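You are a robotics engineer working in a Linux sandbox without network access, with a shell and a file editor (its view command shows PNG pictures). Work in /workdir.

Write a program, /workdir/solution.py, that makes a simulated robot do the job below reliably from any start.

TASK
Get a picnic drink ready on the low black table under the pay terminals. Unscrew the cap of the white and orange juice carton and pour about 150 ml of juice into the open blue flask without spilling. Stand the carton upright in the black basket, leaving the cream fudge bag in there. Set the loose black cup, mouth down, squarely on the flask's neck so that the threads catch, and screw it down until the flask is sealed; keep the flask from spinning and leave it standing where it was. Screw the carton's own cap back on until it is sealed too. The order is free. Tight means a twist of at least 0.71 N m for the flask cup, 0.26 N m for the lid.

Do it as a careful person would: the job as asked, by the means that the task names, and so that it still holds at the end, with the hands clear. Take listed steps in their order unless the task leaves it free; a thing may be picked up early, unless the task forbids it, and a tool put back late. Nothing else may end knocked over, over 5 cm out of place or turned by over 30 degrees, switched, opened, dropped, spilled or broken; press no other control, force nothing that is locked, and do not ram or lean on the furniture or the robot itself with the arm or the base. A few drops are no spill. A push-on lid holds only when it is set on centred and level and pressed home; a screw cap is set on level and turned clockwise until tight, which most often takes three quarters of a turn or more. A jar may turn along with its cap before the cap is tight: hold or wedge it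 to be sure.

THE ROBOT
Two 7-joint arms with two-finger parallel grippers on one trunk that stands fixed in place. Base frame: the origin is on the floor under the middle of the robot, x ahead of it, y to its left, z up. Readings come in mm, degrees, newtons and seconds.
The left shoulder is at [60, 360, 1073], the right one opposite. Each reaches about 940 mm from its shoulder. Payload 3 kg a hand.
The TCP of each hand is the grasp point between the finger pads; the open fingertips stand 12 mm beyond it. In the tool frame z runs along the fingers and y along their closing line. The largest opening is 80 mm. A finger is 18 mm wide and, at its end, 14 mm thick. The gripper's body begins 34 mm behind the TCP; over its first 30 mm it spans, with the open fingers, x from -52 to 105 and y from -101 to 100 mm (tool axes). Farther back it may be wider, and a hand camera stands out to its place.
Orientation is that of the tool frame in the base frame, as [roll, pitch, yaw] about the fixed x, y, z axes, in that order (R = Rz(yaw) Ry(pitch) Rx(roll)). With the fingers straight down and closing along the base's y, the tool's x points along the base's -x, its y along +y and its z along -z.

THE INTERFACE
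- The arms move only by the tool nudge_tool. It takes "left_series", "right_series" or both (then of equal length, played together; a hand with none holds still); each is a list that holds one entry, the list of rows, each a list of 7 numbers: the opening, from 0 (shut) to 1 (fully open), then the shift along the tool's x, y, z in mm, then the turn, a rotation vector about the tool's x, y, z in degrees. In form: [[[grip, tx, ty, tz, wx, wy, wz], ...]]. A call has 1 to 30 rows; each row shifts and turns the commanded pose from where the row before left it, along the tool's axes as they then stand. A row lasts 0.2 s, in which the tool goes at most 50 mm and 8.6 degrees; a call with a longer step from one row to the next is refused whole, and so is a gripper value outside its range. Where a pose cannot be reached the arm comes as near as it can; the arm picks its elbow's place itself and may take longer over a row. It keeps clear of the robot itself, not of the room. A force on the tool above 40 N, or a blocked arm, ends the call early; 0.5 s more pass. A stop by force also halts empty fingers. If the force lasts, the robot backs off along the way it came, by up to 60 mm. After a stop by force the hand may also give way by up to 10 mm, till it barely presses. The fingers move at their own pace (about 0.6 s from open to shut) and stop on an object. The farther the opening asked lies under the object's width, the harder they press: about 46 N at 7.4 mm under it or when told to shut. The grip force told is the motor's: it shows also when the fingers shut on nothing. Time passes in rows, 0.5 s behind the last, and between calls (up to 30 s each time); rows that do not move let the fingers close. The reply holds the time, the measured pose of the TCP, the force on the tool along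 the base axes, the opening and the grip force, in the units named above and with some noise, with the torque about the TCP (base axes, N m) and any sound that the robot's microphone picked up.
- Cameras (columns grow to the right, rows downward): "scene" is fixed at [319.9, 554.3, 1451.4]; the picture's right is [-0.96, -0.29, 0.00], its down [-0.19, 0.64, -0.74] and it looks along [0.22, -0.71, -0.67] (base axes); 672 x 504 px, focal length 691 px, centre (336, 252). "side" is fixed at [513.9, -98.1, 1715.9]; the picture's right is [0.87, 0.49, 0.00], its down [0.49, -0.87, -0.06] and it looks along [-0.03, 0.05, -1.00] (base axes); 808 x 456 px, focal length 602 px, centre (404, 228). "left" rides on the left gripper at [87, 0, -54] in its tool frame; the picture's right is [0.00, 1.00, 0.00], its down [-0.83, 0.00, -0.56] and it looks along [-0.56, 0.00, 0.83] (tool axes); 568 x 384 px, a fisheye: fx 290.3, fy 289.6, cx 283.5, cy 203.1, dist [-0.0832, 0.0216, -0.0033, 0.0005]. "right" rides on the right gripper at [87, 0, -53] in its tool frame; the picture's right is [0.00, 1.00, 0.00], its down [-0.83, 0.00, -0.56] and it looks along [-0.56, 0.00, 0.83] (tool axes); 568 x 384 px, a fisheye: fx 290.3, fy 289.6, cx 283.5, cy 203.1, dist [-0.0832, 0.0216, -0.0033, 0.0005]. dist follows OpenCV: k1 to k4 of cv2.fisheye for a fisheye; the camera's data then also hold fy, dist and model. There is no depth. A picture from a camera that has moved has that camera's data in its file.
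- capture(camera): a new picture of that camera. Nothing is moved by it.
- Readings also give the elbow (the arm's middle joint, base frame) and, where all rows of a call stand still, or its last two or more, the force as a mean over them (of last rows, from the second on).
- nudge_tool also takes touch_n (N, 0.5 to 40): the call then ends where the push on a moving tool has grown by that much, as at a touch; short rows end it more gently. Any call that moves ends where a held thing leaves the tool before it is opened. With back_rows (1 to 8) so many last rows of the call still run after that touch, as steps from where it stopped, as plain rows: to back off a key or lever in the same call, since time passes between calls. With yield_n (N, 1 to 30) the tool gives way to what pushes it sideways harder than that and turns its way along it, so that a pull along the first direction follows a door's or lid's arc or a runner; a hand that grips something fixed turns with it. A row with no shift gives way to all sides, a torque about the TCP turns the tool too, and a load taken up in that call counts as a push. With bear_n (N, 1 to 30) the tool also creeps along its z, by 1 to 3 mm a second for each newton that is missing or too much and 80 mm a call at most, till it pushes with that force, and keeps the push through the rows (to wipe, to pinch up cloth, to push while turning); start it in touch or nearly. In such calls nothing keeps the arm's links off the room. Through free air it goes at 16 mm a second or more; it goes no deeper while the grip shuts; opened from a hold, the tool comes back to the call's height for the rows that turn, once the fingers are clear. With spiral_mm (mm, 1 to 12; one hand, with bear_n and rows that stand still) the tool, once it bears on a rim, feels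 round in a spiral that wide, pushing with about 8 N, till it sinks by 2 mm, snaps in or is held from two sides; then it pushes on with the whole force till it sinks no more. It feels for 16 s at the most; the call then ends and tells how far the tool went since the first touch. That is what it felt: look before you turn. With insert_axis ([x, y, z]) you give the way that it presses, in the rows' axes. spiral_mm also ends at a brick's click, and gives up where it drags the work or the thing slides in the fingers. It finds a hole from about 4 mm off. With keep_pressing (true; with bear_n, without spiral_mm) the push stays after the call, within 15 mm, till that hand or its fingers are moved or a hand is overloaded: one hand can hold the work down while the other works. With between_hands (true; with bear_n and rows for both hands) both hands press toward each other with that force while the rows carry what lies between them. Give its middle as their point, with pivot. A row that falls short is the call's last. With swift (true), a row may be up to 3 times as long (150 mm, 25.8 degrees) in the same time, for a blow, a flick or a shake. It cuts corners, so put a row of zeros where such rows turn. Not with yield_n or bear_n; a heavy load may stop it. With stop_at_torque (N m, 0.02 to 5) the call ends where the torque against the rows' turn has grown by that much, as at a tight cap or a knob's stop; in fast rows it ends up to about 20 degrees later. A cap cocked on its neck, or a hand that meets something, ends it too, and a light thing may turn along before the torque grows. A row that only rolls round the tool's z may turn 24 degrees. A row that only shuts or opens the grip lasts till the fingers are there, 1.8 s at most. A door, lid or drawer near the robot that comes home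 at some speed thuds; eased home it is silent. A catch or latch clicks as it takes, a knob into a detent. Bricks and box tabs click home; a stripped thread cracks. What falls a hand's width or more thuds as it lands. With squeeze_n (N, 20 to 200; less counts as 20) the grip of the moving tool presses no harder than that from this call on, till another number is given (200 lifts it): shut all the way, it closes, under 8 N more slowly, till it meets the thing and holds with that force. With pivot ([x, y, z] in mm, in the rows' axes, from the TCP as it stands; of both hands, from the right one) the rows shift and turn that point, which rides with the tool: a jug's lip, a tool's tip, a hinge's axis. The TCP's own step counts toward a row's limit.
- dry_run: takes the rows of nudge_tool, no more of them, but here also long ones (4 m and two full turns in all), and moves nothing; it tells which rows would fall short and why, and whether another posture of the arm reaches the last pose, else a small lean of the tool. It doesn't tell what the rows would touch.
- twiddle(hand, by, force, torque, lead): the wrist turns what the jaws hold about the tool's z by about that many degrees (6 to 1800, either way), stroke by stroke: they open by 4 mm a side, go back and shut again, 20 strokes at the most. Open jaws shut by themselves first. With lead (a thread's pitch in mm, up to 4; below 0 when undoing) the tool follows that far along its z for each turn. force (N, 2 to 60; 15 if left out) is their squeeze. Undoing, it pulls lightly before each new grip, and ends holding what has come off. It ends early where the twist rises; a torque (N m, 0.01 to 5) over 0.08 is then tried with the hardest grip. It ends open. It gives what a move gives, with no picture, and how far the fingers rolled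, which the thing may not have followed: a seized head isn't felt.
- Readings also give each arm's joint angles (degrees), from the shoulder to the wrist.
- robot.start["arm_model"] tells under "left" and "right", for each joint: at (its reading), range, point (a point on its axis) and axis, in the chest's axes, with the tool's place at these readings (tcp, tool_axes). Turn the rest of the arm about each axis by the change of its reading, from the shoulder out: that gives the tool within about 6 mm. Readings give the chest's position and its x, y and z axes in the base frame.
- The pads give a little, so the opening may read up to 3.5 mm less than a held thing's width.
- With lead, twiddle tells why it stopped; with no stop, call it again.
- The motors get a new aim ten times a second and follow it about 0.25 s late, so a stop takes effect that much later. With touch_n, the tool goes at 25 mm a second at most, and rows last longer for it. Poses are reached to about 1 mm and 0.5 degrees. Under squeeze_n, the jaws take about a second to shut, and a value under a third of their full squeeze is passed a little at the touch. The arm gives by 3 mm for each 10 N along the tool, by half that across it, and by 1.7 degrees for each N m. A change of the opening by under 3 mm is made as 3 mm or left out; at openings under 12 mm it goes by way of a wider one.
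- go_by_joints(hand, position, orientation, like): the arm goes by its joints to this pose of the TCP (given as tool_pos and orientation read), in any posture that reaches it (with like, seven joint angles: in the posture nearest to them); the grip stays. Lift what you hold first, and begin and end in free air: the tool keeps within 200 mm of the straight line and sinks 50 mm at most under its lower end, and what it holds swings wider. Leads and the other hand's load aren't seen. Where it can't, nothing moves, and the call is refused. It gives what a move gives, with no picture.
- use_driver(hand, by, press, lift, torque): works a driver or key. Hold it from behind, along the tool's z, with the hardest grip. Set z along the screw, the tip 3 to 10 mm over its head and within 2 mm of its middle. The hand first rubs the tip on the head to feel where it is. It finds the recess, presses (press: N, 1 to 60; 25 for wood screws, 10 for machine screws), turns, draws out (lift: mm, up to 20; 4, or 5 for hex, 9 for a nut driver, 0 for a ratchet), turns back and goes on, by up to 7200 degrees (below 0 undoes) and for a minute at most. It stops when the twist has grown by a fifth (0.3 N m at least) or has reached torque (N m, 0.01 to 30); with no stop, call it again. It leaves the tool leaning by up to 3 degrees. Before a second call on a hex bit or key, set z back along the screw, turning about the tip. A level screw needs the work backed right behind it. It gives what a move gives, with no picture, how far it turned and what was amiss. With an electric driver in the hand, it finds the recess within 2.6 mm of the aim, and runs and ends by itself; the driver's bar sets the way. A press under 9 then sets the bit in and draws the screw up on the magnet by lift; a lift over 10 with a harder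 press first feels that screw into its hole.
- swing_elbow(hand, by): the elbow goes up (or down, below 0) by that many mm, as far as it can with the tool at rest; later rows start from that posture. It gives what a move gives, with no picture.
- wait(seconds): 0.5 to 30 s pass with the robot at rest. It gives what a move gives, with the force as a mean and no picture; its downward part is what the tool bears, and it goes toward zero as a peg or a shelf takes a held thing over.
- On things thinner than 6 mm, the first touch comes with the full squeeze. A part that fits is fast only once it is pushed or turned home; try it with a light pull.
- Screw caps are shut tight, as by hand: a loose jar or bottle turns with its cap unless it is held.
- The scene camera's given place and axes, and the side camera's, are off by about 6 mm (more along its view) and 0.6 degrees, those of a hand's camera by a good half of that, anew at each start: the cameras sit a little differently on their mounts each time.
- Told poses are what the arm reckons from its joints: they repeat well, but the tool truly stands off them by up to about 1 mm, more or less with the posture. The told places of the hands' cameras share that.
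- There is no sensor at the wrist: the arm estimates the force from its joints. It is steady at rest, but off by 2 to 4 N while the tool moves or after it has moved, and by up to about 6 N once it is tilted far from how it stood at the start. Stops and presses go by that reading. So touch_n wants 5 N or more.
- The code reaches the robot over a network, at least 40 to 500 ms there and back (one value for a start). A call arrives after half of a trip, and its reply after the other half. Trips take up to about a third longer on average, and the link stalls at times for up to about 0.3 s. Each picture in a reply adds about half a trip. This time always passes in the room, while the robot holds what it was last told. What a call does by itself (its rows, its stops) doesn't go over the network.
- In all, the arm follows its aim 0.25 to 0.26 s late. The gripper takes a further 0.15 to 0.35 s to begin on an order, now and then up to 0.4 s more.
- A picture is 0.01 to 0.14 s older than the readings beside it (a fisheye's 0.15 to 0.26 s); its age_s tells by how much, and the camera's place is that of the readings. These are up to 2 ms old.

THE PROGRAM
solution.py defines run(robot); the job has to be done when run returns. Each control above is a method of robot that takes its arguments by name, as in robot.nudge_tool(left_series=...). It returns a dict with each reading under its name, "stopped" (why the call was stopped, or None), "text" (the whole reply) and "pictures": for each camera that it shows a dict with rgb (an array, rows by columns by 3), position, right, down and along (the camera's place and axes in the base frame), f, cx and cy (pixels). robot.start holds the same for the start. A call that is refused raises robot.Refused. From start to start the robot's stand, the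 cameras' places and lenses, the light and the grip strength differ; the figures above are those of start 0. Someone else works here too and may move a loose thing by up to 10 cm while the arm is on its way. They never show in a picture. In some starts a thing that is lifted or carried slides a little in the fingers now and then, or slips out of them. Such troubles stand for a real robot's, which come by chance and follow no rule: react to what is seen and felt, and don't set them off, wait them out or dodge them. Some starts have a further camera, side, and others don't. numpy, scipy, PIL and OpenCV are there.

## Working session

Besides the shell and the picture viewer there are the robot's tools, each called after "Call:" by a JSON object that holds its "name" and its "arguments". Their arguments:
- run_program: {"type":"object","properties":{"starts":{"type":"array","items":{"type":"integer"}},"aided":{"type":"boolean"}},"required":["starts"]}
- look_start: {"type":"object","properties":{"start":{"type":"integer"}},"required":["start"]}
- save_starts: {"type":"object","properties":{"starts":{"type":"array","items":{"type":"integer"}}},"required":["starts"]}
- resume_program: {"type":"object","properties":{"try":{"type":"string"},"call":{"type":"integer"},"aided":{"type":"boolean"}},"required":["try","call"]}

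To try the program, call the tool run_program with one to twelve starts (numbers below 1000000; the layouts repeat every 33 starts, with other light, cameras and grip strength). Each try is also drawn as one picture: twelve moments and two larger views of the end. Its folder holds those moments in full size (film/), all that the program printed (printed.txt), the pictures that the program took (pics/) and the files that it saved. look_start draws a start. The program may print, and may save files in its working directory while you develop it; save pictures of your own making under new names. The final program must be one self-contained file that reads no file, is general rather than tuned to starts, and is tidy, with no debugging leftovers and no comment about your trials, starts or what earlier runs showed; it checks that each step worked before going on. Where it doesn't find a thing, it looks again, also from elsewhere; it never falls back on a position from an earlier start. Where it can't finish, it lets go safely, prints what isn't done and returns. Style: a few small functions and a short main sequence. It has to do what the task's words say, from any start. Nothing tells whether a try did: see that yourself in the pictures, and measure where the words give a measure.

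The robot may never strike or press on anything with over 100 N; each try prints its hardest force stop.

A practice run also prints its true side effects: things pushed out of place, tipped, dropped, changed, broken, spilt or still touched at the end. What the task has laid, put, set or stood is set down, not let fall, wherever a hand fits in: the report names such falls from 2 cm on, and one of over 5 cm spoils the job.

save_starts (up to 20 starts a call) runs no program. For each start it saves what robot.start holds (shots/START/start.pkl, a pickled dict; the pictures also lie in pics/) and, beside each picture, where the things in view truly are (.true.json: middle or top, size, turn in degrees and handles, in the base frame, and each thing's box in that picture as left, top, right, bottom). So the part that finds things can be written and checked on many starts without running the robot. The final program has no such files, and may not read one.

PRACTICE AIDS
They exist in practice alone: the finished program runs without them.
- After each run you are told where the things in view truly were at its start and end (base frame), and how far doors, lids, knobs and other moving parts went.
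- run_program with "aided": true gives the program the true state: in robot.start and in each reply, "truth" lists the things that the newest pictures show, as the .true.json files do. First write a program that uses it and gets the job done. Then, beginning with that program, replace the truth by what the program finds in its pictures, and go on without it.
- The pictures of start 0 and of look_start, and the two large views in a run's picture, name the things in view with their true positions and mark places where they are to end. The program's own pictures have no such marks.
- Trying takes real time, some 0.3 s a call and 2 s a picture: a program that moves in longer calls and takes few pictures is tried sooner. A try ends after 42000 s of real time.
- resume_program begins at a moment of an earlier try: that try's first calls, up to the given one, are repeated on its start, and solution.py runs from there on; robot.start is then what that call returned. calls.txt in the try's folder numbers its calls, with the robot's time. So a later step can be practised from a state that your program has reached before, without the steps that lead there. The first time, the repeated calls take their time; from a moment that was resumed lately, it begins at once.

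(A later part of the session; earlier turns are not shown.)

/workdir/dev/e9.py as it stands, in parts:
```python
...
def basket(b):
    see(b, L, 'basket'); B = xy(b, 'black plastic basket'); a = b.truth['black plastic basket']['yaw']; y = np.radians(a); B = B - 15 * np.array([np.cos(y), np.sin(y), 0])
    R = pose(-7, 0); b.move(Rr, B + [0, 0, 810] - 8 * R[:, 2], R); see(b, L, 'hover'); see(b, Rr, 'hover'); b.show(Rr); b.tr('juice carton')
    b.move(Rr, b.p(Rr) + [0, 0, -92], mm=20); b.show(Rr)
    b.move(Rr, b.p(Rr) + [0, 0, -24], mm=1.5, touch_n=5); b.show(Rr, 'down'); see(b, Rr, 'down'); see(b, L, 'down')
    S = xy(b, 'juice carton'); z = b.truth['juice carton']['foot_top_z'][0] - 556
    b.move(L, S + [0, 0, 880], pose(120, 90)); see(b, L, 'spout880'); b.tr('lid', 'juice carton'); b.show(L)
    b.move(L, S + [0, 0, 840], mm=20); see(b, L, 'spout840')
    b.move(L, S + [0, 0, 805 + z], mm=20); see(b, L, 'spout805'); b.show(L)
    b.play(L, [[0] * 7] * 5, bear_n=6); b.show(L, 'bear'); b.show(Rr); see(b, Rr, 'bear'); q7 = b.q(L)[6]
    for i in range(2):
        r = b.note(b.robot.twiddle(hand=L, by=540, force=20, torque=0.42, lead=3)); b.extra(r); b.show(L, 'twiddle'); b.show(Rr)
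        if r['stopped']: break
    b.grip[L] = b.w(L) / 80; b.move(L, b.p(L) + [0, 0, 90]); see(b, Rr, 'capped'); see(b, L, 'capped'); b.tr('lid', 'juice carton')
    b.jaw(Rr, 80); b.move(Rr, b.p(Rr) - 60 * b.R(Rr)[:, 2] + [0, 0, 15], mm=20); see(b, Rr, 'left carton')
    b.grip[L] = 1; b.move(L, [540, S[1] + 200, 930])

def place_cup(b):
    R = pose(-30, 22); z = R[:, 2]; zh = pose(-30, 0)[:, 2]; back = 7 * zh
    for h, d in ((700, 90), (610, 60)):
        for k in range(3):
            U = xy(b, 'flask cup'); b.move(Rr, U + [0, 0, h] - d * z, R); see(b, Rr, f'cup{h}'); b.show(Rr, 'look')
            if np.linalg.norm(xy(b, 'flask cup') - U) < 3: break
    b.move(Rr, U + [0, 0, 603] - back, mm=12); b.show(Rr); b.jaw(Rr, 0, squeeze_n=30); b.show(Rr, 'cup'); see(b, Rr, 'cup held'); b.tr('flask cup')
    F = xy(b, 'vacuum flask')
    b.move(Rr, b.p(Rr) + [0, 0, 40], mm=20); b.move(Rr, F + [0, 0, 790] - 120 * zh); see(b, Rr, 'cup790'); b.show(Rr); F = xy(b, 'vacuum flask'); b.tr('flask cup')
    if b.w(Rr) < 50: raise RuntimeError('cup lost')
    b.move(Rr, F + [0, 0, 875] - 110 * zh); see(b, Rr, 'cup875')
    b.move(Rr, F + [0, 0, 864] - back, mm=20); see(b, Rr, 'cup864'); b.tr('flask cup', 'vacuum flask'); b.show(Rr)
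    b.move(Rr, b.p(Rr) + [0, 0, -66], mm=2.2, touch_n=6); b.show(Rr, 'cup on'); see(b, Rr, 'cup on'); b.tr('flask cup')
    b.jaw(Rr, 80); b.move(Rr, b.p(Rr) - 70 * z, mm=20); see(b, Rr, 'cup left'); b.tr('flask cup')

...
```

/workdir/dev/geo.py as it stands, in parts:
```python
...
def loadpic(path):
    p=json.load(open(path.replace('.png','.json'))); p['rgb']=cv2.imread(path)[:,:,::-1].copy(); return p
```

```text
WALL end 08:54:26 nu2:6 ca2:2 ca2:2 ca2:1 go6:13 ca6:2 nu8:8 ca8:2 nu10:4 ca10:1 nu12:6 ca12:1 nu14:7 ca14:3 nu16:16 ca16:2 nu17:7 ca17:2 nu19:7 nu20:7 ca20:3 tw50:210 nu51:9 ca51:3 nu53:11 nu55:20 ca55:2 nu58:16 ca58:2 wa59:6 nu60:8 ca60:2 nu62:10 ca62:2 nu63:9 ca63:3 ca63:2 nu64:5 nu65:5 nu66:5 nu67:5 nu68:4 nu68:4 nu69:5 nu70:4 nu71:4 nu72:5 nu72:3 nu73:4 nu74:5 nu75:5 ca75:2 nu78:20 ca78:2 ca78:2 nu80:8 nu81:5 wa82:6 wa83:6 nu84:5 wa85:7 wa86:7 nu87:5 wa88:7 wa89:7 nu90:5 wa91:7 wa92:7 nu93:6 wa94:7 wa95:7 nu96:36 wa97:88 wa98:10 nu99:71 wa100:176 wa101:50 nu102:87 wa103:225 wa104:211 nu105:156 wa106:255 wa107:236 wa108:249 wa109:236 nu110:151 wa111:231 wa112:225 wa114:210 wa115:175 wa116:212 nu118:465 ca118:14 ca118:20 nu122:55 nu123:7 nu124:4 nu124:4 nu125:4 nu126:4 nu127:4 nu128:4 nu129:5 nu129:6 nu130:4 nu131:4 nu132:5 nu133:4 nu133:4 nu134:4 ca134:3 ca134:3 nu136:8 ca136:4 ca136:3 nu138:10 nu141:17 ca141:2 ca141:3 nu144:16 ca144:3 nu145:6 ca145:2 nu146:6 ca146:3 nu148:11 ca148:2 tw176:166 nu177:6 ca177:1 ca177:2 nu179:7 nu181:3 ca181:1 nu183:7 nu185:7 ca185:2 nu187:5 ca187:2 nu189:5 nu190:6 ca190:2 nu191:5 nu193:7 ca193:2 nu194:6 ca194:2 nu196:8 ca196:2 nu203:23 ca203:2 nu204:5 nu205:5 ca205:1 nu207:6 ca207:2 nu208:5 ca208:1 nu211:7 nu212:7 ca212:2 go218:27 ca218:2 nu219:7 ca219:2 nu221:9 nu223:8 nu226:16 nu230:20 nu233:16 nu237:21 nu240:18 ca240:2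 nu245:26 nu248:20 nu252:22 nu256:18 nu257:5 nu258:5 nu259:6 nu263:24 nu267:17 ca267:2 nu271:21 nu274:19 nu278:18 nu281:23 nu282:7 nu284:8 nu288:21 nu289:6 nu290:7 nu292:7 nu293:6 nu294:5 nu295:6 nu297:7 nu298:6 nu299:8 nu300:8 nu302:8 nu302:6 nu304:8 nu305:6 nu306:7 nu308:7 nu309:6 nu310:5 ca310:2 nu311:4 ca311:1 nu313:5 nu314:3 ca314:1

start 14: the program ran to its end; ended at 364 s after 194 calls; force stops 0; side effects: none; picture: runs/011_start14/film.png
truly, at the start (base frame, mm): juice carton middle [570.0, 130.0, 672.0], turned -180.0 degrees; vacuum flask middle [619.0, -145.0, 682.0], turned -180.0 degrees; black plastic basket top [693.0, 56.0, 558.0], turned -101.0 degrees; left terminal finish key middle [616.0, -211.0, 1010.0], slid to -0.0 (shut 0.0, open 3.0); left terminal remove key middle [625.0, -183.0, 1010.0], slid to -0.0 (shut 0.0, open 3.0); left terminal cancel key middle [634.0, -156.0, 1010.0], slid to -0.0 (shut 0.0, open 3.0); right terminal cancel key middle [531.0, -469.0, 1010.0], slid to -0.0 (shut 0.0, open 3.0); right terminal remove key middle [522.0, -497.0, 1010.0], slid to -0.0 (shut 0.0, open 3.0); right terminal finish key middle [513.0, -524.0, 1010.0], slid to -0.0 (shut 0.0, open 3.0); lid middle [570.0, 130.0, 787.0], turned -180.0 degrees
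truly, at the end (base frame, mm): juice carton middle [697.0, 69.0, 676.0], turned 173.0 degrees; vacuum flask middle [619.0, -149.0, 682.0], turned 176.0 degrees; black plastic basket top [693.0, 56.0, 558.0], turned -101.0 degrees; flask cup middle [619.0, -149.0, 788.0], turned -173.0 degrees; lid middle [697.0, 69.0, 791.0], turned -59.0 degrees; left terminal cancel key middle [634.0, -156.0, 1010.0], slid to -0.0 (shut 0.0, open 3.0); left terminal remove key middle [625.0, -183.0, 1010.0], slid to -0.0 (shut 0.0, open 3.0); left terminal finish key middle [616.0, -211.0, 1010.0], slid to -0.0 (shut 0.0, open 3.0); fudge bag middle [681.0, -21.0, 604.0], turned -99.0 degrees; laminated offer sheet middle [612.0, 5.0, 555.0], turned -101.0 degrees; black plastic basket middle [693.0, 56.0, 598.0], turned -105.0 degrees; right terminal remove key middle [522.0, -497.0, 1010.0], slid to -0.0 (shut 0.0, open 3.0)
truly, parts that move: left terminal finish key slides from 0 (shut) to 3 (open) mm: -0 at the start, -0 to -0 on the way, -0 at the end; left terminal remove key slides from 0 (shut) to 3 (open) mm: -0 at the start, -0 to -0 on the way, -0 at the end; left terminal cancel key slides from 0 (shut) to 3 (open) mm: -0 at the start, -0 to -0 on the way, -0 at the end; right terminal cancel key slides from 0 (shut) to 3 (open) mm: -0 at the start, -0 to -0 on the way, -0 at the end; right terminal remove key slides from 0 (shut) to 3 (open) mm: -0 at the start, -0 to -0 on the way, -0 at the end; right terminal finish key slides from 0 (shut) to 3 (open) mm: -0 at the start, -0 to -0 on the way, -0 at the end
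] [-0.02  0.34  0.89] R [ 0.24  0.77 -1.03]
     az -88 L [ 1.3  1.2 12.2] [0.27 0.3  1.08] R [ 0.21  0.95 -1.17]
   >> left hand out of reach, approached as far as the arm can: row 1 (row 1: the arm can't take that pose from this posture; short by 0.0 mm and 3.0 degrees)
   T {'name': 'flask cup', 'centre': [620.0, -145.0, 788.0], 'yaw': -174.0, 'tilt': 0, 'foot_top_z': [755.0, 821.0]}
   T {'name': 'vacuum flask', 'centre': [620.0, -145.0, 682.0], 'yaw': 175.0, 'tilt': 0, 'foot_top_z': [556.0, 809.0]}
359.1  right p[ 612.4 -144.8  655.6] o[-172.1, -89.9, -13.9] q[  51.   68.  -14.  110. -129.   78.    7.] f[-0.7  3.4  4.8] m[ 0.11  0.83 -0.19] w80.1 gf0.2 stop=None
   T {'name': 'vacuum flask', 'centre': [619.0, -149.0, 682.0], 'yaw': 177.0, 'tilt': 0, 'foot_top_z': [556.0, 809.0]}
   T {'name': 'vacuum flask', 'centre': [619.0, -149.0, 682.0], 'yaw': 176.0, 'tilt': 0, 'foot_top_z': [556.0, 809.0]}
WALL end 08:59:35 nu2:6 ca2:2 ca2:3 ca2:2 go8:14 ca8:2 nu11:7 ca11:3 nu13:5 ca13:3 nu16:6 ca16:3 nu18:11 ca18:4 nu22:20 ca22:4 nu24:10 ca24:4 nu26:8 nu27:9 ca27:5 tw59:223 nu60:11 ca60:4 nu62:15 nu65:22 ca65:5 nu68:22 ca68:5 wa70:12 nu72:10 ca72:4 nu74:11 ca74:3 nu76:11 ca76:4 ca76:5 nu78:8 nu80:10 nu81:6 nu82:6 nu83:6 nu84:6 nu85:6 nu86:7 nu88:7 nu89:6 nu90:7 nu91:7 nu92:5 nu93:7 ca93:4 nu97:23 ca97:4 ca97:5 nu100:12 nu101:7 wa103:9 wa104:8 nu105:7 wa107:9 wa108:9 nu109:7 wa110:8 wa112:9 nu113:6 wa114:6 wa116:8 nu117:7 wa118:7 wa120:7 nu121:51 wa122:242 wa124:224 nu125:158 wa126:167 wa128:8 nu129:86 wa130:250 wa131:275 nu132:212 wa134:262 wa135:262 wa137:288 nu138:214 wa139:245 wa140:278 nu144:528 ca144:34 ca144:55 nu148:95 nu149:9 nu150:6 nu152:6 nu153:6 nu154:6 nu155:5 nu156:5 nu157:7 nu158:4 nu160:4 nu161:4 nu162:4 nu163:4 nu164:6 nu165:6 ca165:5 ca165:5 nu168:11 ca168:3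 ca168:4 nu171:13 nu174:15 ca174:3 ca174:3 nu179:24 ca179:3 nu182:15 ca182:4 nu184:9 ca184:4 nu186:13 ca186:3 tw226:226 nu227:8 ca227:3 ca227:4 nu230:8 nu231:5 ca231:2 nu234:7 nu237:5 ca237:2 nu239:5 ca239:3 nu242:7 nu244:7 ca244:3 nu245:8 nu247:6 ca247:2 nu249:7 ca249:2 nu252:9 ca252:3 nu259:22 ca259:3 nu262:7 nu263:4 ca263:2 nu266:6 ca266:2 nu268:5 ca268:2 nu271:8 nu273:7 ca273:3 go278:22 ca278:3 nu280:8 ca280:3 nu283:8 nu284:9 nu288:22 nu292:19 nu295:16 nu299:21 nu303:16 ca303:3 nu307:17 nu311:14 nu315:20 nu318:18 nu322:23 nu326:19 ca326:3 nu330:18 nu334:14 nu339:22 nu342:17 nu346:19 nu348:8 nu349:8 nu350:6 nu352:6 nu353:7 nu356:11 nu357:6 ca357:2 nu359:7 ca359:2 nu362:9 nu363:4 ca363:2

start 15: the program ran to its end; ended at 341 s after 212 calls; force stops 0; side effects: none; picture: runs/011_start15/film.png
truly, at the start (base frame, mm): juice carton middle [570.0, 80.0, 672.0], turned -180.0 degrees; vacuum flask middle [619.0, -195.0, 682.0], turned -180.0 degrees; black plastic basket top [693.0, 6.0, 558.0], turned -101.0 degrees; left terminal finish key middle [616.0, -261.0, 1010.0], slid to -0.0 (shut 0.0, open 3.0); left terminal remove key middle [625.0, -233.0, 1010.0], slid to -0.0 (shut 0.0, open 3.0); left terminal cancel key middle [634.0, -206.0, 1010.0], slid to -0.0 (shut 0.0, open 3.0); right terminal cancel key middle [531.0, -519.0, 1010.0], slid to -0.0 (shut 0.0, open 3.0); right terminal remove key middle [522.0, -547.0, 1010.0], slid to -0.0 (shut 0.0, open 3.0); right terminal finish key middle [513.0, -574.0, 1010.0], slid to -0.0 (shut 0.0, open 3.0); lid middle [570.0, 80.0, 787.0], turned -180.0 degrees
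truly, at the end (base frame, mm): juice carton middle [697.0, 20.0, 676.0], turned 173.0 degrees; vacuum flask middle [619.0, -195.0, 682.0], turned 173.0 degrees; black plastic basket top [693.0, 6.0, 558.0], turned -101.0 degrees; flask cup middle [619.0, -195.0, 787.0], turned 170.0 degrees; lid middle [697.0, 20.0, 791.0], turned 11.0 degrees; left terminal cancel key middle [634.0, -206.0, 1010.0], slid to -0.0 (shut 0.0, open 3.0); left terminal remove key middle [625.0, -233.0, 1010.0], slid to -0.0 (shut 0.0, open 3.0); fudge bag middle [681.0, -71.0, 604.0], turned -99.0 degrees; left terminal finish key middle [616.0, -261.0, 1010.0], slid to -0.0 (shut 0.0, open 3.0); laminated offer sheet middle [612.0, -45.0, 555.0], turned -101.0 degrees; black plastic basket middle [693.0, 6.0, 598.0], turned -105.0 degrees; right terminal cancel key middle [531.0, -519.0, 1010.0], slid to -0.0 (shut 0.0, open 3.0); right terminal remove key middle [522.0, -547.0, 1010.0], slid to -0.0 (shut 0.0, open 3.0)
truly, parts that move: left terminal finish key slides from 0 (shut) to 3 (open) mm: -0 at the start, -0 to -0 on the way, -0 at the end; left terminal remove key slides from 0 (shut) to 3 (open) mm: -0 at the start, -0 to -0 on the way, -0 at the end; left terminal cancel key slides from 0 (shut) to 3 (open) mm: -0 at the start, -0 to -0 on the way, -0 at the end; right terminal cancel key slides from 0 (shut) to 3 (open) mm: -0 at the start, -0 to -0 on the way, -0 at the end; right terminal remove key slides from 0 (shut) to 3 (open) mm: -0 at the start, -0 to -0 on the way, -0 at the end; right terminal finish key slides from 0 (shut) to 3 (open) mm: -0 at the start, -0 to -0 on the way, -0 at the end
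     az -100 L [-6.  -0.5 24.9] [0.51 1.37 1.4 ] R [-0.44 -0.16 -1.07]
     az -102 L [-5.2 -2.  25.5] [0.25 1.17 1.91] R [-0.24 -0.24 -1.44]
   T {'name': 'flask cup', 'centre': [619.0, -195.0, 787.0], 'yaw': 170.0, 'tilt': 0, 'foot_top_z': [754.0, 821.0]}
   T {'name': 'vacuum flask', 'centre': [619.0, -195.0, 682.0], 'yaw': 173.0, 'tilt': 0, 'foot_top_z': [556.0, 809.0]}
337.9  right p[ 611.  -193.7  655. ] o[-165.1, -89.5, -21.6] q[  48.   68.  -15.  114. -132.   80.   10.] f[-1.2 -0.9 -1.4] m[-0.24 -0.33  0.18] w80.0 gf0.0 stop=None
   T {'name': 'vacuum flask', 'centre': [619.0, -195.0, 682.0], 'yaw': 173.0, 'tilt': 0, 'foot_top_z': [556.0, 809.0]}
   T {'name': 'vacuum flask', 'centre': [619.0, -195.0, 682.0], 'yaw': 173.0, 'tilt': 0, 'foot_top_z': [556.0, 809.0]}
WALL end 09:01:15 nu3:8 ca3:2 ca3:2 ca3:1 go7:13 ca7:2 nu9:5 ca9:2 nu12:7 ca12:2 nu14:6 ca14:1 nu16:8 ca16:3 nu19:23 ca19:3 nu22:11 ca22:2 nu23:7 nu24:10 ca24:3 tw55:223 nu56:8 ca56:2 nu57:11 nu60:21 ca60:2 nu62:19 ca62:2 wa64:8 nu65:9 ca65:2 nu67:9 ca67:2 nu68:9 ca68:2 ca68:3 nu70:5 nu71:5 nu72:6 nu72:5 nu73:3 nu74:5 nu75:5 nu76:5 nu77:5 nu78:5 nu78:5 nu79:5 nu80:5 nu81:5 ca81:3 nu85:21 ca85:2 ca85:3 nu87:10 nu88:7 wa89:7 wa90:6 nu91:5 wa92:6 wa93:7 nu94:7 wa96:7 wa97:7 nu98:5 wa99:7 wa100:7 nu101:5 wa102:5 wa103:6 nu104:39 wa105:106 wa106:6 nu107:83 wa108:194 wa109:45 nu110:81 wa111:198 wa112:211 nu113:162 wa114:251 wa116:237 wa117:230 nu118:172 wa119:230 wa120:237 wa121:222 wa122:196 wa123:219 wa125:216 nu125:151 wa127:216 wa128:185 nu130:210 ca130:9 ca130:14 nu134:46 nu134:5 nu135:4 nu136:4 nu137:4 nu138:6 nu139:4 nu140:5 nu141:5 nu141:5 nu142:5 nu143:5 nu144:5 nu145:4 nu146:6 nu147:4 ca147:3 ca147:3 nu149:9 ca149:2 ca149:3 nu151:10 nu154:14 ca154:3 ca154:2 nu157:15 ca157:3 nu158:7 ca158:2 nu160:6 ca160:2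 nu162:9 ca162:3 tw206:254 nu208:7 ca208:2 ca208:2 nu209:5 nu210:4 ca210:2 nu213:8 nu215:7 ca215:2 nu217:5 ca217:2 nu219:6 nu221:6 ca221:2 nu222:6 nu224:5 ca224:2 nu225:5 ca225:2 nu228:11 ca228:2 nu234:26 ca234:2 nu236:7 nu237:4 ca237:2 nu240:7 ca240:2 nu242:4 ca242:2 nu245:9 nu246:6 ca246:2 go250:16 ca250:2 nu252:7 ca252:2 nu254:8 nu256:6 nu259:16 nu263:18 nu266:15 nu270:18 nu274:17 ca274:2 nu277:17 nu280:15 nu285:23 nu288:14 nu292:14 nu296:20 ca296:2 nu300:16 nu303:12 nu307:15 nu310:15 nu311:5 nu312:6 nu314:6 nu319:19 nu320:5 nu321:6 nu322:6 nu323:6 nu325:5 nu326:4 nu327:6 nu328:6 nu329:7 nu330:7 nu332:8 nu333:6 nu334:5 nu335:5 nu336:8 ca336:2 nu338:6 ca338:2 nu340:5 nu341:3 ca341:1

start 16: the program ran to its end; ended at 362 s after 201 calls; force stops 0; side effects: none; picture: runs/011_start16/film.png
truly, at the start (base frame, mm): juice carton middle [570.0, 180.0, 672.0], turned 180.0 degrees; vacuum flask middle [619.0, -95.0, 682.0], turned 180.0 degrees; black plastic basket top [693.0, 106.0, 558.0], turned -101.0 degrees; left terminal finish key middle [616.0, -161.0, 1010.0], slid to -0.0 (shut 0.0, open 3.0); left terminal remove key middle [625.0, -133.0, 1010.0], slid to -0.0 (shut 0.0, open 3.0); left terminal cancel key middle [634.0, -106.0, 1010.0], slid to -0.0 (shut 0.0, open 3.0); right terminal cancel key middle [531.0, -419.0, 1010.0], slid to -0.0 (shut 0.0, open 3.0); right terminal remove key middle [521.0, -447.0, 1010.0], slid to -0.0 (shut 0.0, open 3.0); right terminal finish key middle [512.0, -474.0, 1010.0], slid to -0.0 (shut 0.0, open 3.0); lid middle [570.0, 180.0, 787.0], turned 180.0 degrees
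truly, at the end (base frame, mm): juice carton middle [698.0, 121.0, 676.0], turned 173.0 degrees; vacuum flask middle [619.0, -97.0, 682.0], turned 176.0 degrees; black plastic basket top [693.0, 106.0, 558.0], turned -101.0 degrees; flask cup middle [619.0, -97.0, 788.0], turned 180.0 degrees; lid middle [698.0, 121.0, 791.0], turned -32.0 degrees; left terminal cancel key middle [634.0, -106.0, 1010.0], slid to -0.0 (shut 0.0, open 3.0); left terminal remove key middle [625.0, -133.0, 1010.0], slid to -0.0 (shut 0.0, open 3.0); fudge bag middle [681.0, 29.0, 604.0], turned -99.0 degrees; left terminal finish key middle [616.0, -161.0, 1010.0], slid to -0.0 (shut 0.0, open 3.0); laminated offer sheet middle [612.0, 55.0, 555.0], turned -101.0 degrees; black plastic basket middle [693.0, 106.0, 598.0], turned -105.0 degrees; crumpled carrier bag middle [545.0, 4.0, 353.0], its own corners [[473.0, -91.0, 323.0], [571.0, -112.0, 350.0], [638.0, 91.0, 353.0], [521.0, 123.0, 323.0]], 62% lying open; right terminal cancel key middle [531.0, -419.0, 1010.0], slid to -0.0 (shut 0.0, open 3.0); right terminal remove key middle [521.0, -447.0, 1010.0], slid to -0.0 (shut 0.0, open 3.0)
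truly, parts that move: left terminal finish key slides from 0 (shut) to 3 (open) mm: -0 at the start, -0 to -0 on the way, -0 at the end; left terminal remove key slides from 0 (shut) to 3 (open) mm: -0 at the start, -0 to -0 on the way, -0 at the end; left terminal cancel key slides from 0 (shut) to 3 (open) mm: -0 at the start, -0 to -0 on the way, -0 at the end; right terminal cancel key slides from 0 (shut) to 3 (open) mm: -0 at the start, -0 to -0 on the way, -0 at the end; right terminal remove key slides from 0 (shut) to 3 (open) mm: -0 at the start, -0 to -0 on the way, -0 at the end; right terminal finish key slides from 0 (shut) to 3 (open) mm: -0 at the start, -0 to -0 on the way, -0 at the end
0.1   0.06 -0.92]
     az -91 L [ 3.2  0.6 15.1] [-0.06 -0.73  1.25] R [ 0.04  0.01 -0.96]
     az -93 L [ 3.9 -0.1 15.1] [-0.19 -0.85  1.28] R [ 0.04 -0.06 -0.98]
     az -95 L [ 1.9 -0.7 18.3] [-0.02 -0.54  1.25] R [-0.01  0.05 -1.11]
   T {'name': 'flask cup', 'centre': [620.0, -94.0, 788.0], 'yaw': 179.0, 'tilt': 0, 'foot_top_z': [754.0, 821.0]}
   T {'name': 'vacuum flask', 'centre': [620.0, -94.0, 682.0], 'yaw': 175.0, 'tilt': 0, 'foot_top_z': [556.0, 809.0]}
357.1  right p[612.5 -92.9 655.9] o[157.6, -89.5, 15.9] q[  55.   70.  -14.  105. -123.   75.    2.] f[-3.4  1.7 -1. ] m[ 0.13 -0.13 -0.33] w80.0 gf0.0 stop=None
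   T {'name': 'vacuum flask', 'centre': [619.0, -97.0, 682.0], 'yaw': 176.0, 'tilt': 0, 'foot_top_z': [556.0, 809.0]}
   T {'name': 'vacuum flask', 'centre': [619.0, -97.0, 682.0], 'yaw': 176.0, 'tilt': 0, 'foot_top_z': [556.0, 809.0]}
WALL end 08:40:45 nu2:7 ca2:3 ca2:3 ca2:2 go8:14 ca8:2 nu11:8 ca11:2 nu13:5 ca13:2 nu15:8 ca15:2 nu18:10 ca18:4 nu21:22 ca21:3 nu23:12 ca23:4 nu24:8 nu26:11 ca26:4 tw57:239 nu59:10 ca59:4 nu60:13 nu63:22 ca63:4 nu66:19 ca66:4 wa68:10 nu69:9 ca69:4 nu71:12 ca71:3 nu74:11 ca74:3 ca74:4 nu76:7 nu76:6 nu78:6 nu78:6 nu80:6 nu81:7 nu82:6 nu83:6 nu84:5 nu85:6 nu86:7 nu87:5 nu88:5 nu89:4 ca89:3 nu93:24 ca93:5 ca93:5 nu95:12 nu96:6 wa98:8 wa99:7 nu100:8 wa101:8 wa103:8 nu104:7 wa105:9 wa106:8 nu107:5 wa109:8 wa110:7 nu111:6 wa112:9 wa114:7 nu114:6 wa116:7 wa117:7 nu118:66 wa120:175 wa121:10 nu122:78 wa123:197 wa124:25 nu126:82 wa127:250 wa128:257 nu129:197 wa130:283 wa132:251 nu135:566 ca135:50 ca135:68 nu139:110 nu140:6 nu141:4 nu142:4 nu143:4 nu144:4 nu145:4 nu146:4 nu147:5 nu148:4 nu149:4 nu150:4 nu151:5 nu152:6 nu154:6 nu154:5 ca154:5 ca154:5 nu157:11 ca157:5 ca157:5 nu160:12 nu163:16 ca163:3 ca163:3 nu167:15 ca167:3 nu168:8 ca168:4 nu170:8 ca170:4 nu172:11 ca172:4 tw212:193 nu214:7 ca214:3 ca214:4 nu216:7 nu218:6 ca218:3 nu221:10 nu224:7 ca224:3 nu226:5 ca226:3 nu228:6 nu230:7 ca230:3 nu231:7 nu233:7 ca233:3 nu235:6 ca235:3 nu237:8 ca237:3 nu245:28 ca245:3 nu246:6 nu248:4 ca248:3 nu250:5 ca250:3 nu252:5 ca252:2 nu255:7 nu257:8 ca257:3 go262:20 ca262:3 nu264:9 ca264:5 nu267:10 nu269:10 nu272:17 nu277:23 nu280:16 nu284:20 nu287:17 ca287:4 nu292:25 nu296:20 nu301:25 nu304:18 nu308:22 nu313:28 ca313:4 nu319:27 nu322:22 nu326:20 nu330:20 nu331:9 nu333:8 nu334:8 nu338:22 nu340:7 nu341:7 nu342:9 nu344:9 nu345:7 nu347:8 nu348:8 nu350:10 nu351:10 nu353:8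 nu354:6 nu355:7 ca355:4 nu357:8 ca357:3 nu360:8 nu361:4 ca361:2
```

```bash
cd /workdir && for s in 5 6 7 8 9 10 11 12 13 14 15 16; do echo "== $s"; f=runs/011_start$s/printed.txt; grep WEIGH $f | cut -d' ' -f2,3 | tr '\n' ';'; grep -E "^  poured" $f | tail -1; grep -E "^N |BACK" $f | awk '{printf "%s ", $2}'; echo; grep -E ">>" $f | grep -vE "force on the tool changed|torque grew|fingers rolled" | cut -c1-150 | sort | uniq -c; grep "fingers rolled" $f | cut -c1-90; done
```

```text
== 5
-4.764 0.48;-3.629 0.46;  poured 142 rate 4.1
70.0 73.0 76.0 79.0 82.0 85.0 88.0 91.0 94.0 96.1 3 
   >> fingers rolled: -351.0 / strokes: 4 / stopped: it has come off its thread and is sti
   >> fingers rolled: 354.0 / strokes: 6 / stopped: the twist at the wrist rose to the tor
== 6
-3.436 0.38;-1.529 0.4;  poured 144 rate 6.2
70.0 73.0 76.0 79.0 82.0 85.0 88.0 91.0 94.0 97.0 0 
   >> fingers rolled: -341.0 / strokes: 4 / stopped: it has come off its thread and is sti
   >> fingers rolled: 287.0 / strokes: 4 / stopped: the twist at the wrist rose to the tor
== 7
-6.493 0.65;-5.286 0.59;  poured 135 rate 9.0
70.0 73.0 76.0 79.0 82.0 85.0 88.0 91.0 94.0 95.7 1 
   >> fingers rolled: -361.0 / strokes: 4 / stopped: it has come off its thread and is sti
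   >> fingers rolled: 540.0 / strokes: 5
   >> fingers rolled: 250.0 / strokes: 4 / stopped: the twist at the wrist rose to the tor
== 8
-3.993 0.54;-2.814 0.91;  poured 122 rate 11.9
70.0 73.0 76.0 79.0 82.0 85.0 88.0 91.0 94.0 95.8 3 
   >> fingers rolled: -351.0 / strokes: 4 / stopped: it has come off its thread and is sti
   >> fingers rolled: 401.0 / strokes: 5 / stopped: the twist at the wrist rose to the tor
== 9
-6.314 0.8;-3.9 0.65;  poured 117 rate 13.1
70.0 73.0 76.0 79.0 82.0 85.0 88.0 91.0 94.0 95.9 5 
   >> fingers rolled: -341.0 / strokes: 4 / stopped: it has come off its thread and is sti
   >> fingers rolled: 275.0 / strokes: 7 / stopped: the twist at the wrist rose to the tor
== 10
-2.35 0.66;-1.386 0.73;  poured 133 rate 8.8
70.0 73.0 76.0 79.0 82.0 85.0 88.0 91.0 94.0 95.0 3 
      1    >> stopped in row 2 (right hand): the held thing left the tool; the commanded pose is now the measured one
   >> fingers rolled: -361.0 / strokes: 4 / stopped: it has come off its thread and is sti
   >> fingers rolled: 365.0 / strokes: 5 / stopped: the twist at the wrist rose to the tor
== 11
-5.671 0.71;-5.05 0.73;  poured 124 rate 12.5
70.0 73.0 76.0 79.0 82.0 85.0 88.0 90.8 92.8 4 
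   >> fingers rolled: -351.0 / strokes: 4 / stopped: it has come off its thread and is sti
   >> fingers rolled: 320.0 / strokes: 5 / stopped: the twist at the wrist rose to the tor
== 12
-2.829 0.37;-1.829 0.56;  poured 118 rate 19.6
70.0 73.0 76.0 79.0 82.0 85.0 88.0 91.0 94.0 96.0 2 
   >> fingers rolled: -341.0 / strokes: 4 / stopped: it has come off its thread and is sti
   >> fingers rolled: 390.0 / strokes: 5 / stopped: the twist at the wrist rose to the tor
== 13
-4.029 0.87;-2.164 0.35;  poured 140 rate 5.3
70.0 73.0 76.0 79.0 82.0 85.0 88.0 91.0 94.0 95.6 3 
   >> fingers rolled: -361.0 / strokes: 4 / stopped: it has come off its thread and is sti
   >> fingers rolled: 277.0 / strokes: 4 / stopped: the twist at the wrist rose to the tor
== 14
-0.336 0.55;0.664 0.61;  poured 115 rate 15.4
70.0 73.0 76.0 79.0 82.0 85.0 88.0 91.0 94.0 96.2 3 
      1    >> left hand out of reach, approached as far as the arm can: row 1 (row 1: the arm can't take that pose from this posture; short by 0.0 mm and 3.0 
   >> fingers rolled: -351.0 / strokes: 4 / stopped: it has come off its thread and is sti
   >> fingers rolled: 405.0 / strokes: 5 / stopped: the twist at the wrist rose to the tor
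== 15
-4.043 0.75;-2.664 0.63;  poured 146 rate 8.0
70.0 73.0 76.0 79.0 82.0 85.0 88.0 91.0 94.0 96.5 97.2 0 
   >> fingers rolled: -341.0 / strokes: 4 / stopped: it has come off its thread and is sti
   >> fingers rolled: 364.0 / strokes: 6 / stopped: the twist at the wrist rose to the tor
== 16
-4.3 0.5;-3.343 0.5;  poured 113 rate 17.3
70.0 73.0 76.0 79.0 82.0 85.0 88.0 91.0 93.9 96.2 3 
   >> fingers rolled: -361.0 / strokes: 4 / stopped: it has come off its thread and is sti
   >> fingers rolled: 380.0 / strokes: 5 / stopped: the twist at the wrist rose to the tor
```

```bash
cd /workdir && grep -vE "^(M|N|WALL|WEIGH) |  poured" runs/011_start9/printed.txt | sed -n 5,48p | cut -c1-175
```

```text
23.6 cap left p[569.9  79.7 791.6] o[179.8, 0.2, 120.1] q[ 20.  32.   8. 119.  -9.  28. -25.] f[-0.1 -1.1  0.5] m[-0.14 -0.18  0.04] w26.1 gf55.9 stop=None
23.6  right p[562.3  79.9 700.6] o[-100.0, -90.0, -79.8] q[  65.   66.  -11.   97. -117.   73.  -11.] f[-0.4 -2.3 -0.9] m[ 0.34 -0.04  0.05] w65.7 gf26.5 stop=None
   >> fingers rolled: -341.0 / strokes: 4 / stopped: it has come off its thread and is still held
54.5 twiddle left p[569.4  79.2 799.4] o[179.7, 0.0, -79.1] q[ 57.  35. -27. 118.  29.  33. 110.] f[ 0.4 -0.5  0.3] m[-0.16 -0.16 -0.18] w26.4 gf25.6 stop=it has come off its 
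57.3  left p[568.9  79.8 892.5] o[179.6, 0.0, -79.1] q[ 62.  24. -34. 120.  20.  42. 116.] f[-0.1 -0.4 -1.8] m[-0.13 -0.14 -0.02] w26.1 gf54.0 stop=None
unroll 160.89910944925109 143.1
62.4 park left p[591.8 320.5 931.5] o[-155.8, 6.4, 165.7] q[ 12.  11. -13. 128.  38.  49. -44.] f[ 0.4 -1.4 -0.6] m[ 0.08 -0.04 -0.04] w26.1 gf54.0 stop=None
63.9 before lift right p[561.9  80.1 700.3] o[5.4, -89.8, 174.8] q[  65.   67.  -11.   97. -117.   74.  -10.] f[-1.8 -1.3 -0.1] m[ 0.2   0.05 -0.1 ] w65.7 gf26.1 stop=None
66.0 lift right p[561.6  80.  715.1] o[51.1, -89.8, 129.2] q[  65.   64.  -11.   99. -117.   73.  -11.] f[-0.2  0.2 -2. ] m[ 0.29 -0.2  -0.36] w65.3 gf27.2 stop=None
67.9 up right p[561.9  79.4 825.5] o[107.9, -89.9, 72.3] q[  67.   47.  -13.  111. -118.   70.  -15.] f[-0.5 -0.6 -7.9] m[ 0.14 -0.22 -0.1 ] w65.3 gf27.1 stop=None
87.3  right p[629.9 -88.5 813.1] o[-90.1, -35.6, -99.7] q[  52.   45.  -13.  119. -125.   73.   46.] f[-1.3 -0.6 -6. ] m[-0.13  0.18 -0.04] w65.3 gf27.4 stop=None
   T {'name': 'juice carton', 'centre': [643.0, -50.0, 783.0], 'yaw': 171.0, 'tilt': 54, 'foot_top_z': [687.0, 879.0]}
BACK 5 124.9
   T {'name': 'juice carton', 'centre': [642.0, -58.0, 800.0], 'yaw': 171.0, 'tilt': 64, 'foot_top_z': [717.0, 883.0]}
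133.4  right p[588.  -37.9 829.2] o[30.1, -89.7, 140.0] q[  63.   43.  -16.  120. -116.   72.  -11.] f[ 1.  -1.7 -3.8] m[0.36 0.07 0.06] w65.3 gf27.0 stop=None
148.8  right p[688.7  21.  809.7] o[22.4, -89.9, 150.5] q[  56.   56.  -16.   96. -119.   63.  -18.] f[-1.8 -1.7 -3.6] m[ 0.18 -0.02  0.07] w65.3 gf27.3 stop=None
   T {'name': 'juice carton', 'centre': [695.0, 20.0, 760.0], 'yaw': 173.0, 'tilt': 1, 'foot_top_z': [643.0, 877.0]}
151.3  right p[691.   21.8 724.9] o[-6.7, -89.0, 179.4] q[  54.   70.  -14.   85. -118.   66.  -16.] f[-2.7 -1.9 12.2] m[ 0.12 -0.14 -0.06] w65.3 gf27.3 stop=None
   >> stopped in row 3 (right hand): the force on the tool changed by as much as was asked; the commanded pose now lies on the row's line, as far along as the tool got
152.5 down right p[689.9  21.6 725.2] o[-12.5, -89.1, -174.8] q[  54.   70.  -14.   85. -118.   66.  -15.] f[ 0.3 -1.  -1.4] m[ 0.15 -0.07 -0.05] w65.3 gf26.9 stop=stopped in 
   T spout880 lid [698.0, 22.0, 875.0] -> [696.0, 21.0, 875.0] -1.0 0
   T {'name': 'lid', 'centre': [696.0, 21.0, 875.0], 'yaw': -1.0, 'tilt': 0, 'foot_top_z': [869.0, 880.0]}
   T {'name': 'juice carton', 'centre': [695.0, 19.0, 676.0], 'yaw': 173.0, 'tilt': 1, 'foot_top_z': [559.0, 794.0]}
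156.0  left p[697.8  21.1 880. ] o[179.6, 0.0, 120.2] q[ 34.  43.  -8.  83.   6.  54. -35.] f[0.4 0.6 0.2] m[-0.21 -0.18  0.07] w26.1 gf54.1 stop=None
159.3  left p[696.7  20.9 807.9] o[179.8, 0.1, 120.2] q[ 33.  50.  -6.  83.   7.  47. -35.] f[-0.9 -1.  -1. ] m[ 0.09 -0.31 -0.06] w26.1 gf54.7 stop=None
161.4 bear left p[696.8  20.5 803.3] o[179.8, 0.3, 120.2] q[ 33.  50.  -6.  83.   7.  47. -35.] f[-1.8  0.1  6.2] m[ 0.01 -0.33 -0.04] w26.1 gf54.3 stop=None
161.4  right p[688.7  20.4 725.4] o[-4.1, -89.7, 176.8] q[  54.   69.  -14.   86. -118.   66.  -15.] f[ 0.4 -2.3 -2. ] m[ 0.24 -0.01 -0.12] w65.3 gf26.5 stop=None
   >> fingers rolled: 275.0 / strokes: 7 / stopped: the twist at the wrist rose to the torque asked for
219.0 twiddle left p[695.5  18.5 798.7] o[-179.6, -0.6, -174.8] q[35. 52. -9. 82. 10. 48. 28.] f[-0.1 -1.9 -0.9] m[ 0.18 -0.18 -0.14] w40.9 gf0.1 stop=the twist at the wrist r
219.0  right p[688.6  20.3 725. ] o[-68.3, -90.0, -118.7] q[  54.   69.  -14.   86. -118.   65.  -15.] f[-0.4 -1.2 -5.5] m[ 0.19 -0.17 -0.01] w65.3 gf26.8 stop=the twist at th
   T {'name': 'lid', 'centre': [697.0, 19.0, 792.0], 'yaw': 83.0, 'tilt': 1, 'foot_top_z': [786.0, 797.0]}
   T {'name': 'juice carton', 'centre': [695.0, 20.0, 677.0], 'yaw': 173.0, 'tilt': 1, 'foot_top_z': [560.0, 794.0]}
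228.7 look right p[ 444.2 -107.8  733.6] o[-179.6, -68.4, -30.1] q[ 58.  40.  -4. 132. -93.  65.  -8.] f[-0.1 -1.8 -0.9] m[0.3  0.05 0.13] w79.9 gf0.1 stop=None
230.6 look right p[ 468.6 -122.   631.3] o[179.6, -67.8, -30.1] q[ 55.  58.  -5. 119. -96.  63.  -3.] f[-1.4 -0.5 -0.6] m[ 0.24 -0.05  0.28] w79.9 gf0.0 stop=None
232.7  right p[ 511.5 -146.9  603. ] o[179.5, -67.7, -29.9] q[  51.   64.   -8.  113. -100.   60.   -2.] f[-1.6 -2.3  1.7] m[0.35 0.27 0.34] w79.9 gf0.1 stop=None
234.4 cup right p[ 511.4 -146.6  603.1] o[179.6, -67.7, -30.0] q[  51.   64.   -8.  113. -100.   60.   -2.] f[-1.6 -2.4  1.8] m[0.38 0.27 0.34] w72.3 gf26.3 stop=None
   T {'name': 'flask cup', 'centre': [517.0, -150.0, 589.0], 'yaw': 180.0, 'tilt': 0, 'foot_top_z': [556.0, 622.0]}
237.6  right p[ 514.2 -135.2  789.5] o[179.4, -67.6, -29.8] q[ 53.  33. -10. 133. -97.  60. -16.] f[-1.2 -1.  -2.7] m[ 0.11 -0.1  -0.04] w72.3 gf26.9 stop=None
   T {'name': 'flask cup', 'centre': [520.0, -138.0, 775.0], 'yaw': 180.0, 'tilt': 0, 'foot_top_z': [742.0, 808.0]}
   T {'name': 'flask cup', 'centre': [620.0, -195.0, 849.0], 'yaw': 178.0, 'tilt': 0, 'foot_top_z': [816.0, 882.0]}
   T {'name': 'vacuum flask', 'centre': [619.0, -195.0, 682.0], 'yaw': 180.0, 'tilt': 0, 'foot_top_z': [556.0, 809.0]}
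242.3  right p[ 613.2 -191.6  863.5] o[179.8, -67.9, -30.0] q[  44.   26.  -16.  129. -106.   51.  -25.] f[-3.  -1.2 -0.6] m[0.3  0.01 0.34] w71.6 gf26.8 stop=None
   >> stopped in row 29 (right hand): the force on the tool changed by as much as was asked; the commanded pose now lies on the row's line, as far along as the tool got
249.3 cup on right p[ 612.6 -191.1  806.1] o[179.7, -68.0, -29.9] q[  45.   35.  -16.  125. -107.   52.  -18.] f[-0.3 -1.3  1.6] m[0.24 0.13 0.25] w71.6 gf26.5 stop=stopped in
```

```bash
cd /workdir && cat > dev/ds.py <<'EOF'
import json, glob, numpy as np, cv2
from scipy.spatial.transform import Rotation as Rot
from geo import loadpic
def shots(run):
    d=f'/workdir/runs/{run}'; S=json.load(open(d+'/shots.json'))
    fs=sorted([f for f in glob.glob(d+'/pics/*.png') if '/000_' not in f],key=lambda f:int(f.split('/')[-1].split('_')[0]))
    assert len(fs)==len(S),(len(fs),len(S))
    known={}
    for s,f in zip(S,fs):
        s['file']=f
        for t in s.get('truth',[]):
            if 'centre' in t: known[t['name']]=t
        s['T']={t['name']:t for t in s.get('truth',[]) if 'centre' in t}; s['known']=dict(known)
        for h in('left','right'):
            s[h]=(np.array(s['r'][h+'_tool_pos']),Rot.from_euler('xyz',s['r'][h+'_orientation'],degrees=True).as_matrix())
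    return S
def pic(s):
    p=loadpic(s['file'])
    for k in('position','right','down','along'): p[k]=np.array(p[k],float)
    return p
def get(run,tag,cam=None): return [s for s in shots(run) if s['tag']==tag and cam in(None,s['cam'])]
EOF
cd dev && python3 - <<'EOF'
from ds import *
np.set_printoptions(precision=0,suppress=True,linewidth=200)
for st in range(5,17):
    S=shots(f'011_start{st}'); print('==',st,end=' ')
    for name,h,a,b in(('juice carton','right','held','capped'),('lid','left','lid792','spout805'),('flask cup','right','cup held','cup on')):
        tags=[s['tag'] for s in S]; i=tags.index(a); j=tags.index(b) if b in tags else len(S)-1; last=None
        print('\n  ',name,end=': ')
        for s in S[i:j+1]:
            if name in s['T']:
                p,R=s[h]; v=R.T@(np.array(s['T'][name]['centre'])-p)
                if last is None or np.abs(v-last).max()>2.2: print(s['tag'],v,end=' '); last=v
    print()
EOF
```

```text
== 5 
   juice carton: held [-28.   0.   9.] 
   lid: lid792 [ 0. -0.  4.] 
   flask cup: cup held [-11.  -0.  13.] 
== 6 
   juice carton: held [-28.  -0.   8.] 
   lid: lid792 [-0. -0.  4.] 
   flask cup: cup held [-10.  -0.  13.] 
== 7 
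   juice carton: held [-29.  -0.   8.] 
   lid: lid792 [ 0. -0.  4.] 
   flask cup: cup held [-10.  -0.  12.] 
== 8 
   juice carton: held [-28.   0.   8.] 
   lid: lid792 [ 0. -1.  5.] 
   flask cup: cup held [-10.   0.  13.] 
== 9 
   juice carton: held [-28.  -0.   7.] lift [-43.  -0.   6.] tilt55 [-50.   0.   6.] 
   lid: lid792 [0. 0. 5.] 
   flask cup: cup held [-11.   0.  11.] 
== 10 
   juice carton: held [-28.  -0.   8.] poured [-33.  -0.   9.] 
   lid: lid792 [-0. -0.  5.] spout805 [ 1. -0.  8.] 
   flask cup: cup held [-11.  -0.  13.] cup790 [-183.   10.   84.] 
== 11 
   juice carton: held [-28.  -0.   8.] 
   lid: lid792 [1. 1. 5.] 
   flask cup: cup held [-11.  -0.  12.] 
== 12 
   juice carton: held [-28.  -0.   8.] poured [-34.   0.   8.] 
   lid: lid792 [-0. -0.  5.] 
   flask cup: cup held [-10.   0.  12.] 
== 13 
   juice carton: held [-27.   1.   8.] 
   lid: lid792 [-0.  0.  6.] 
   flask cup: cup held [-11.   1.  12.] 
== 14 
   juice carton: held [-28.  -0.   8.] 
   lid: lid792 [0. 0. 4.] 
   flask cup: cup held [-10.  -0.  12.] 
== 15 
   juice carton: held [-29.  -0.   8.] 
   lid: lid792 [-1.  0.  5.] 
   flask cup: cup held [-10.  -0.  12.] 
== 16 
   juice carton: held [-28.   0.   8.] 
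   lid: lid792 [-0. -0.  5.] 
   flask cup: cup held [-10.  -0.  13.] 
```

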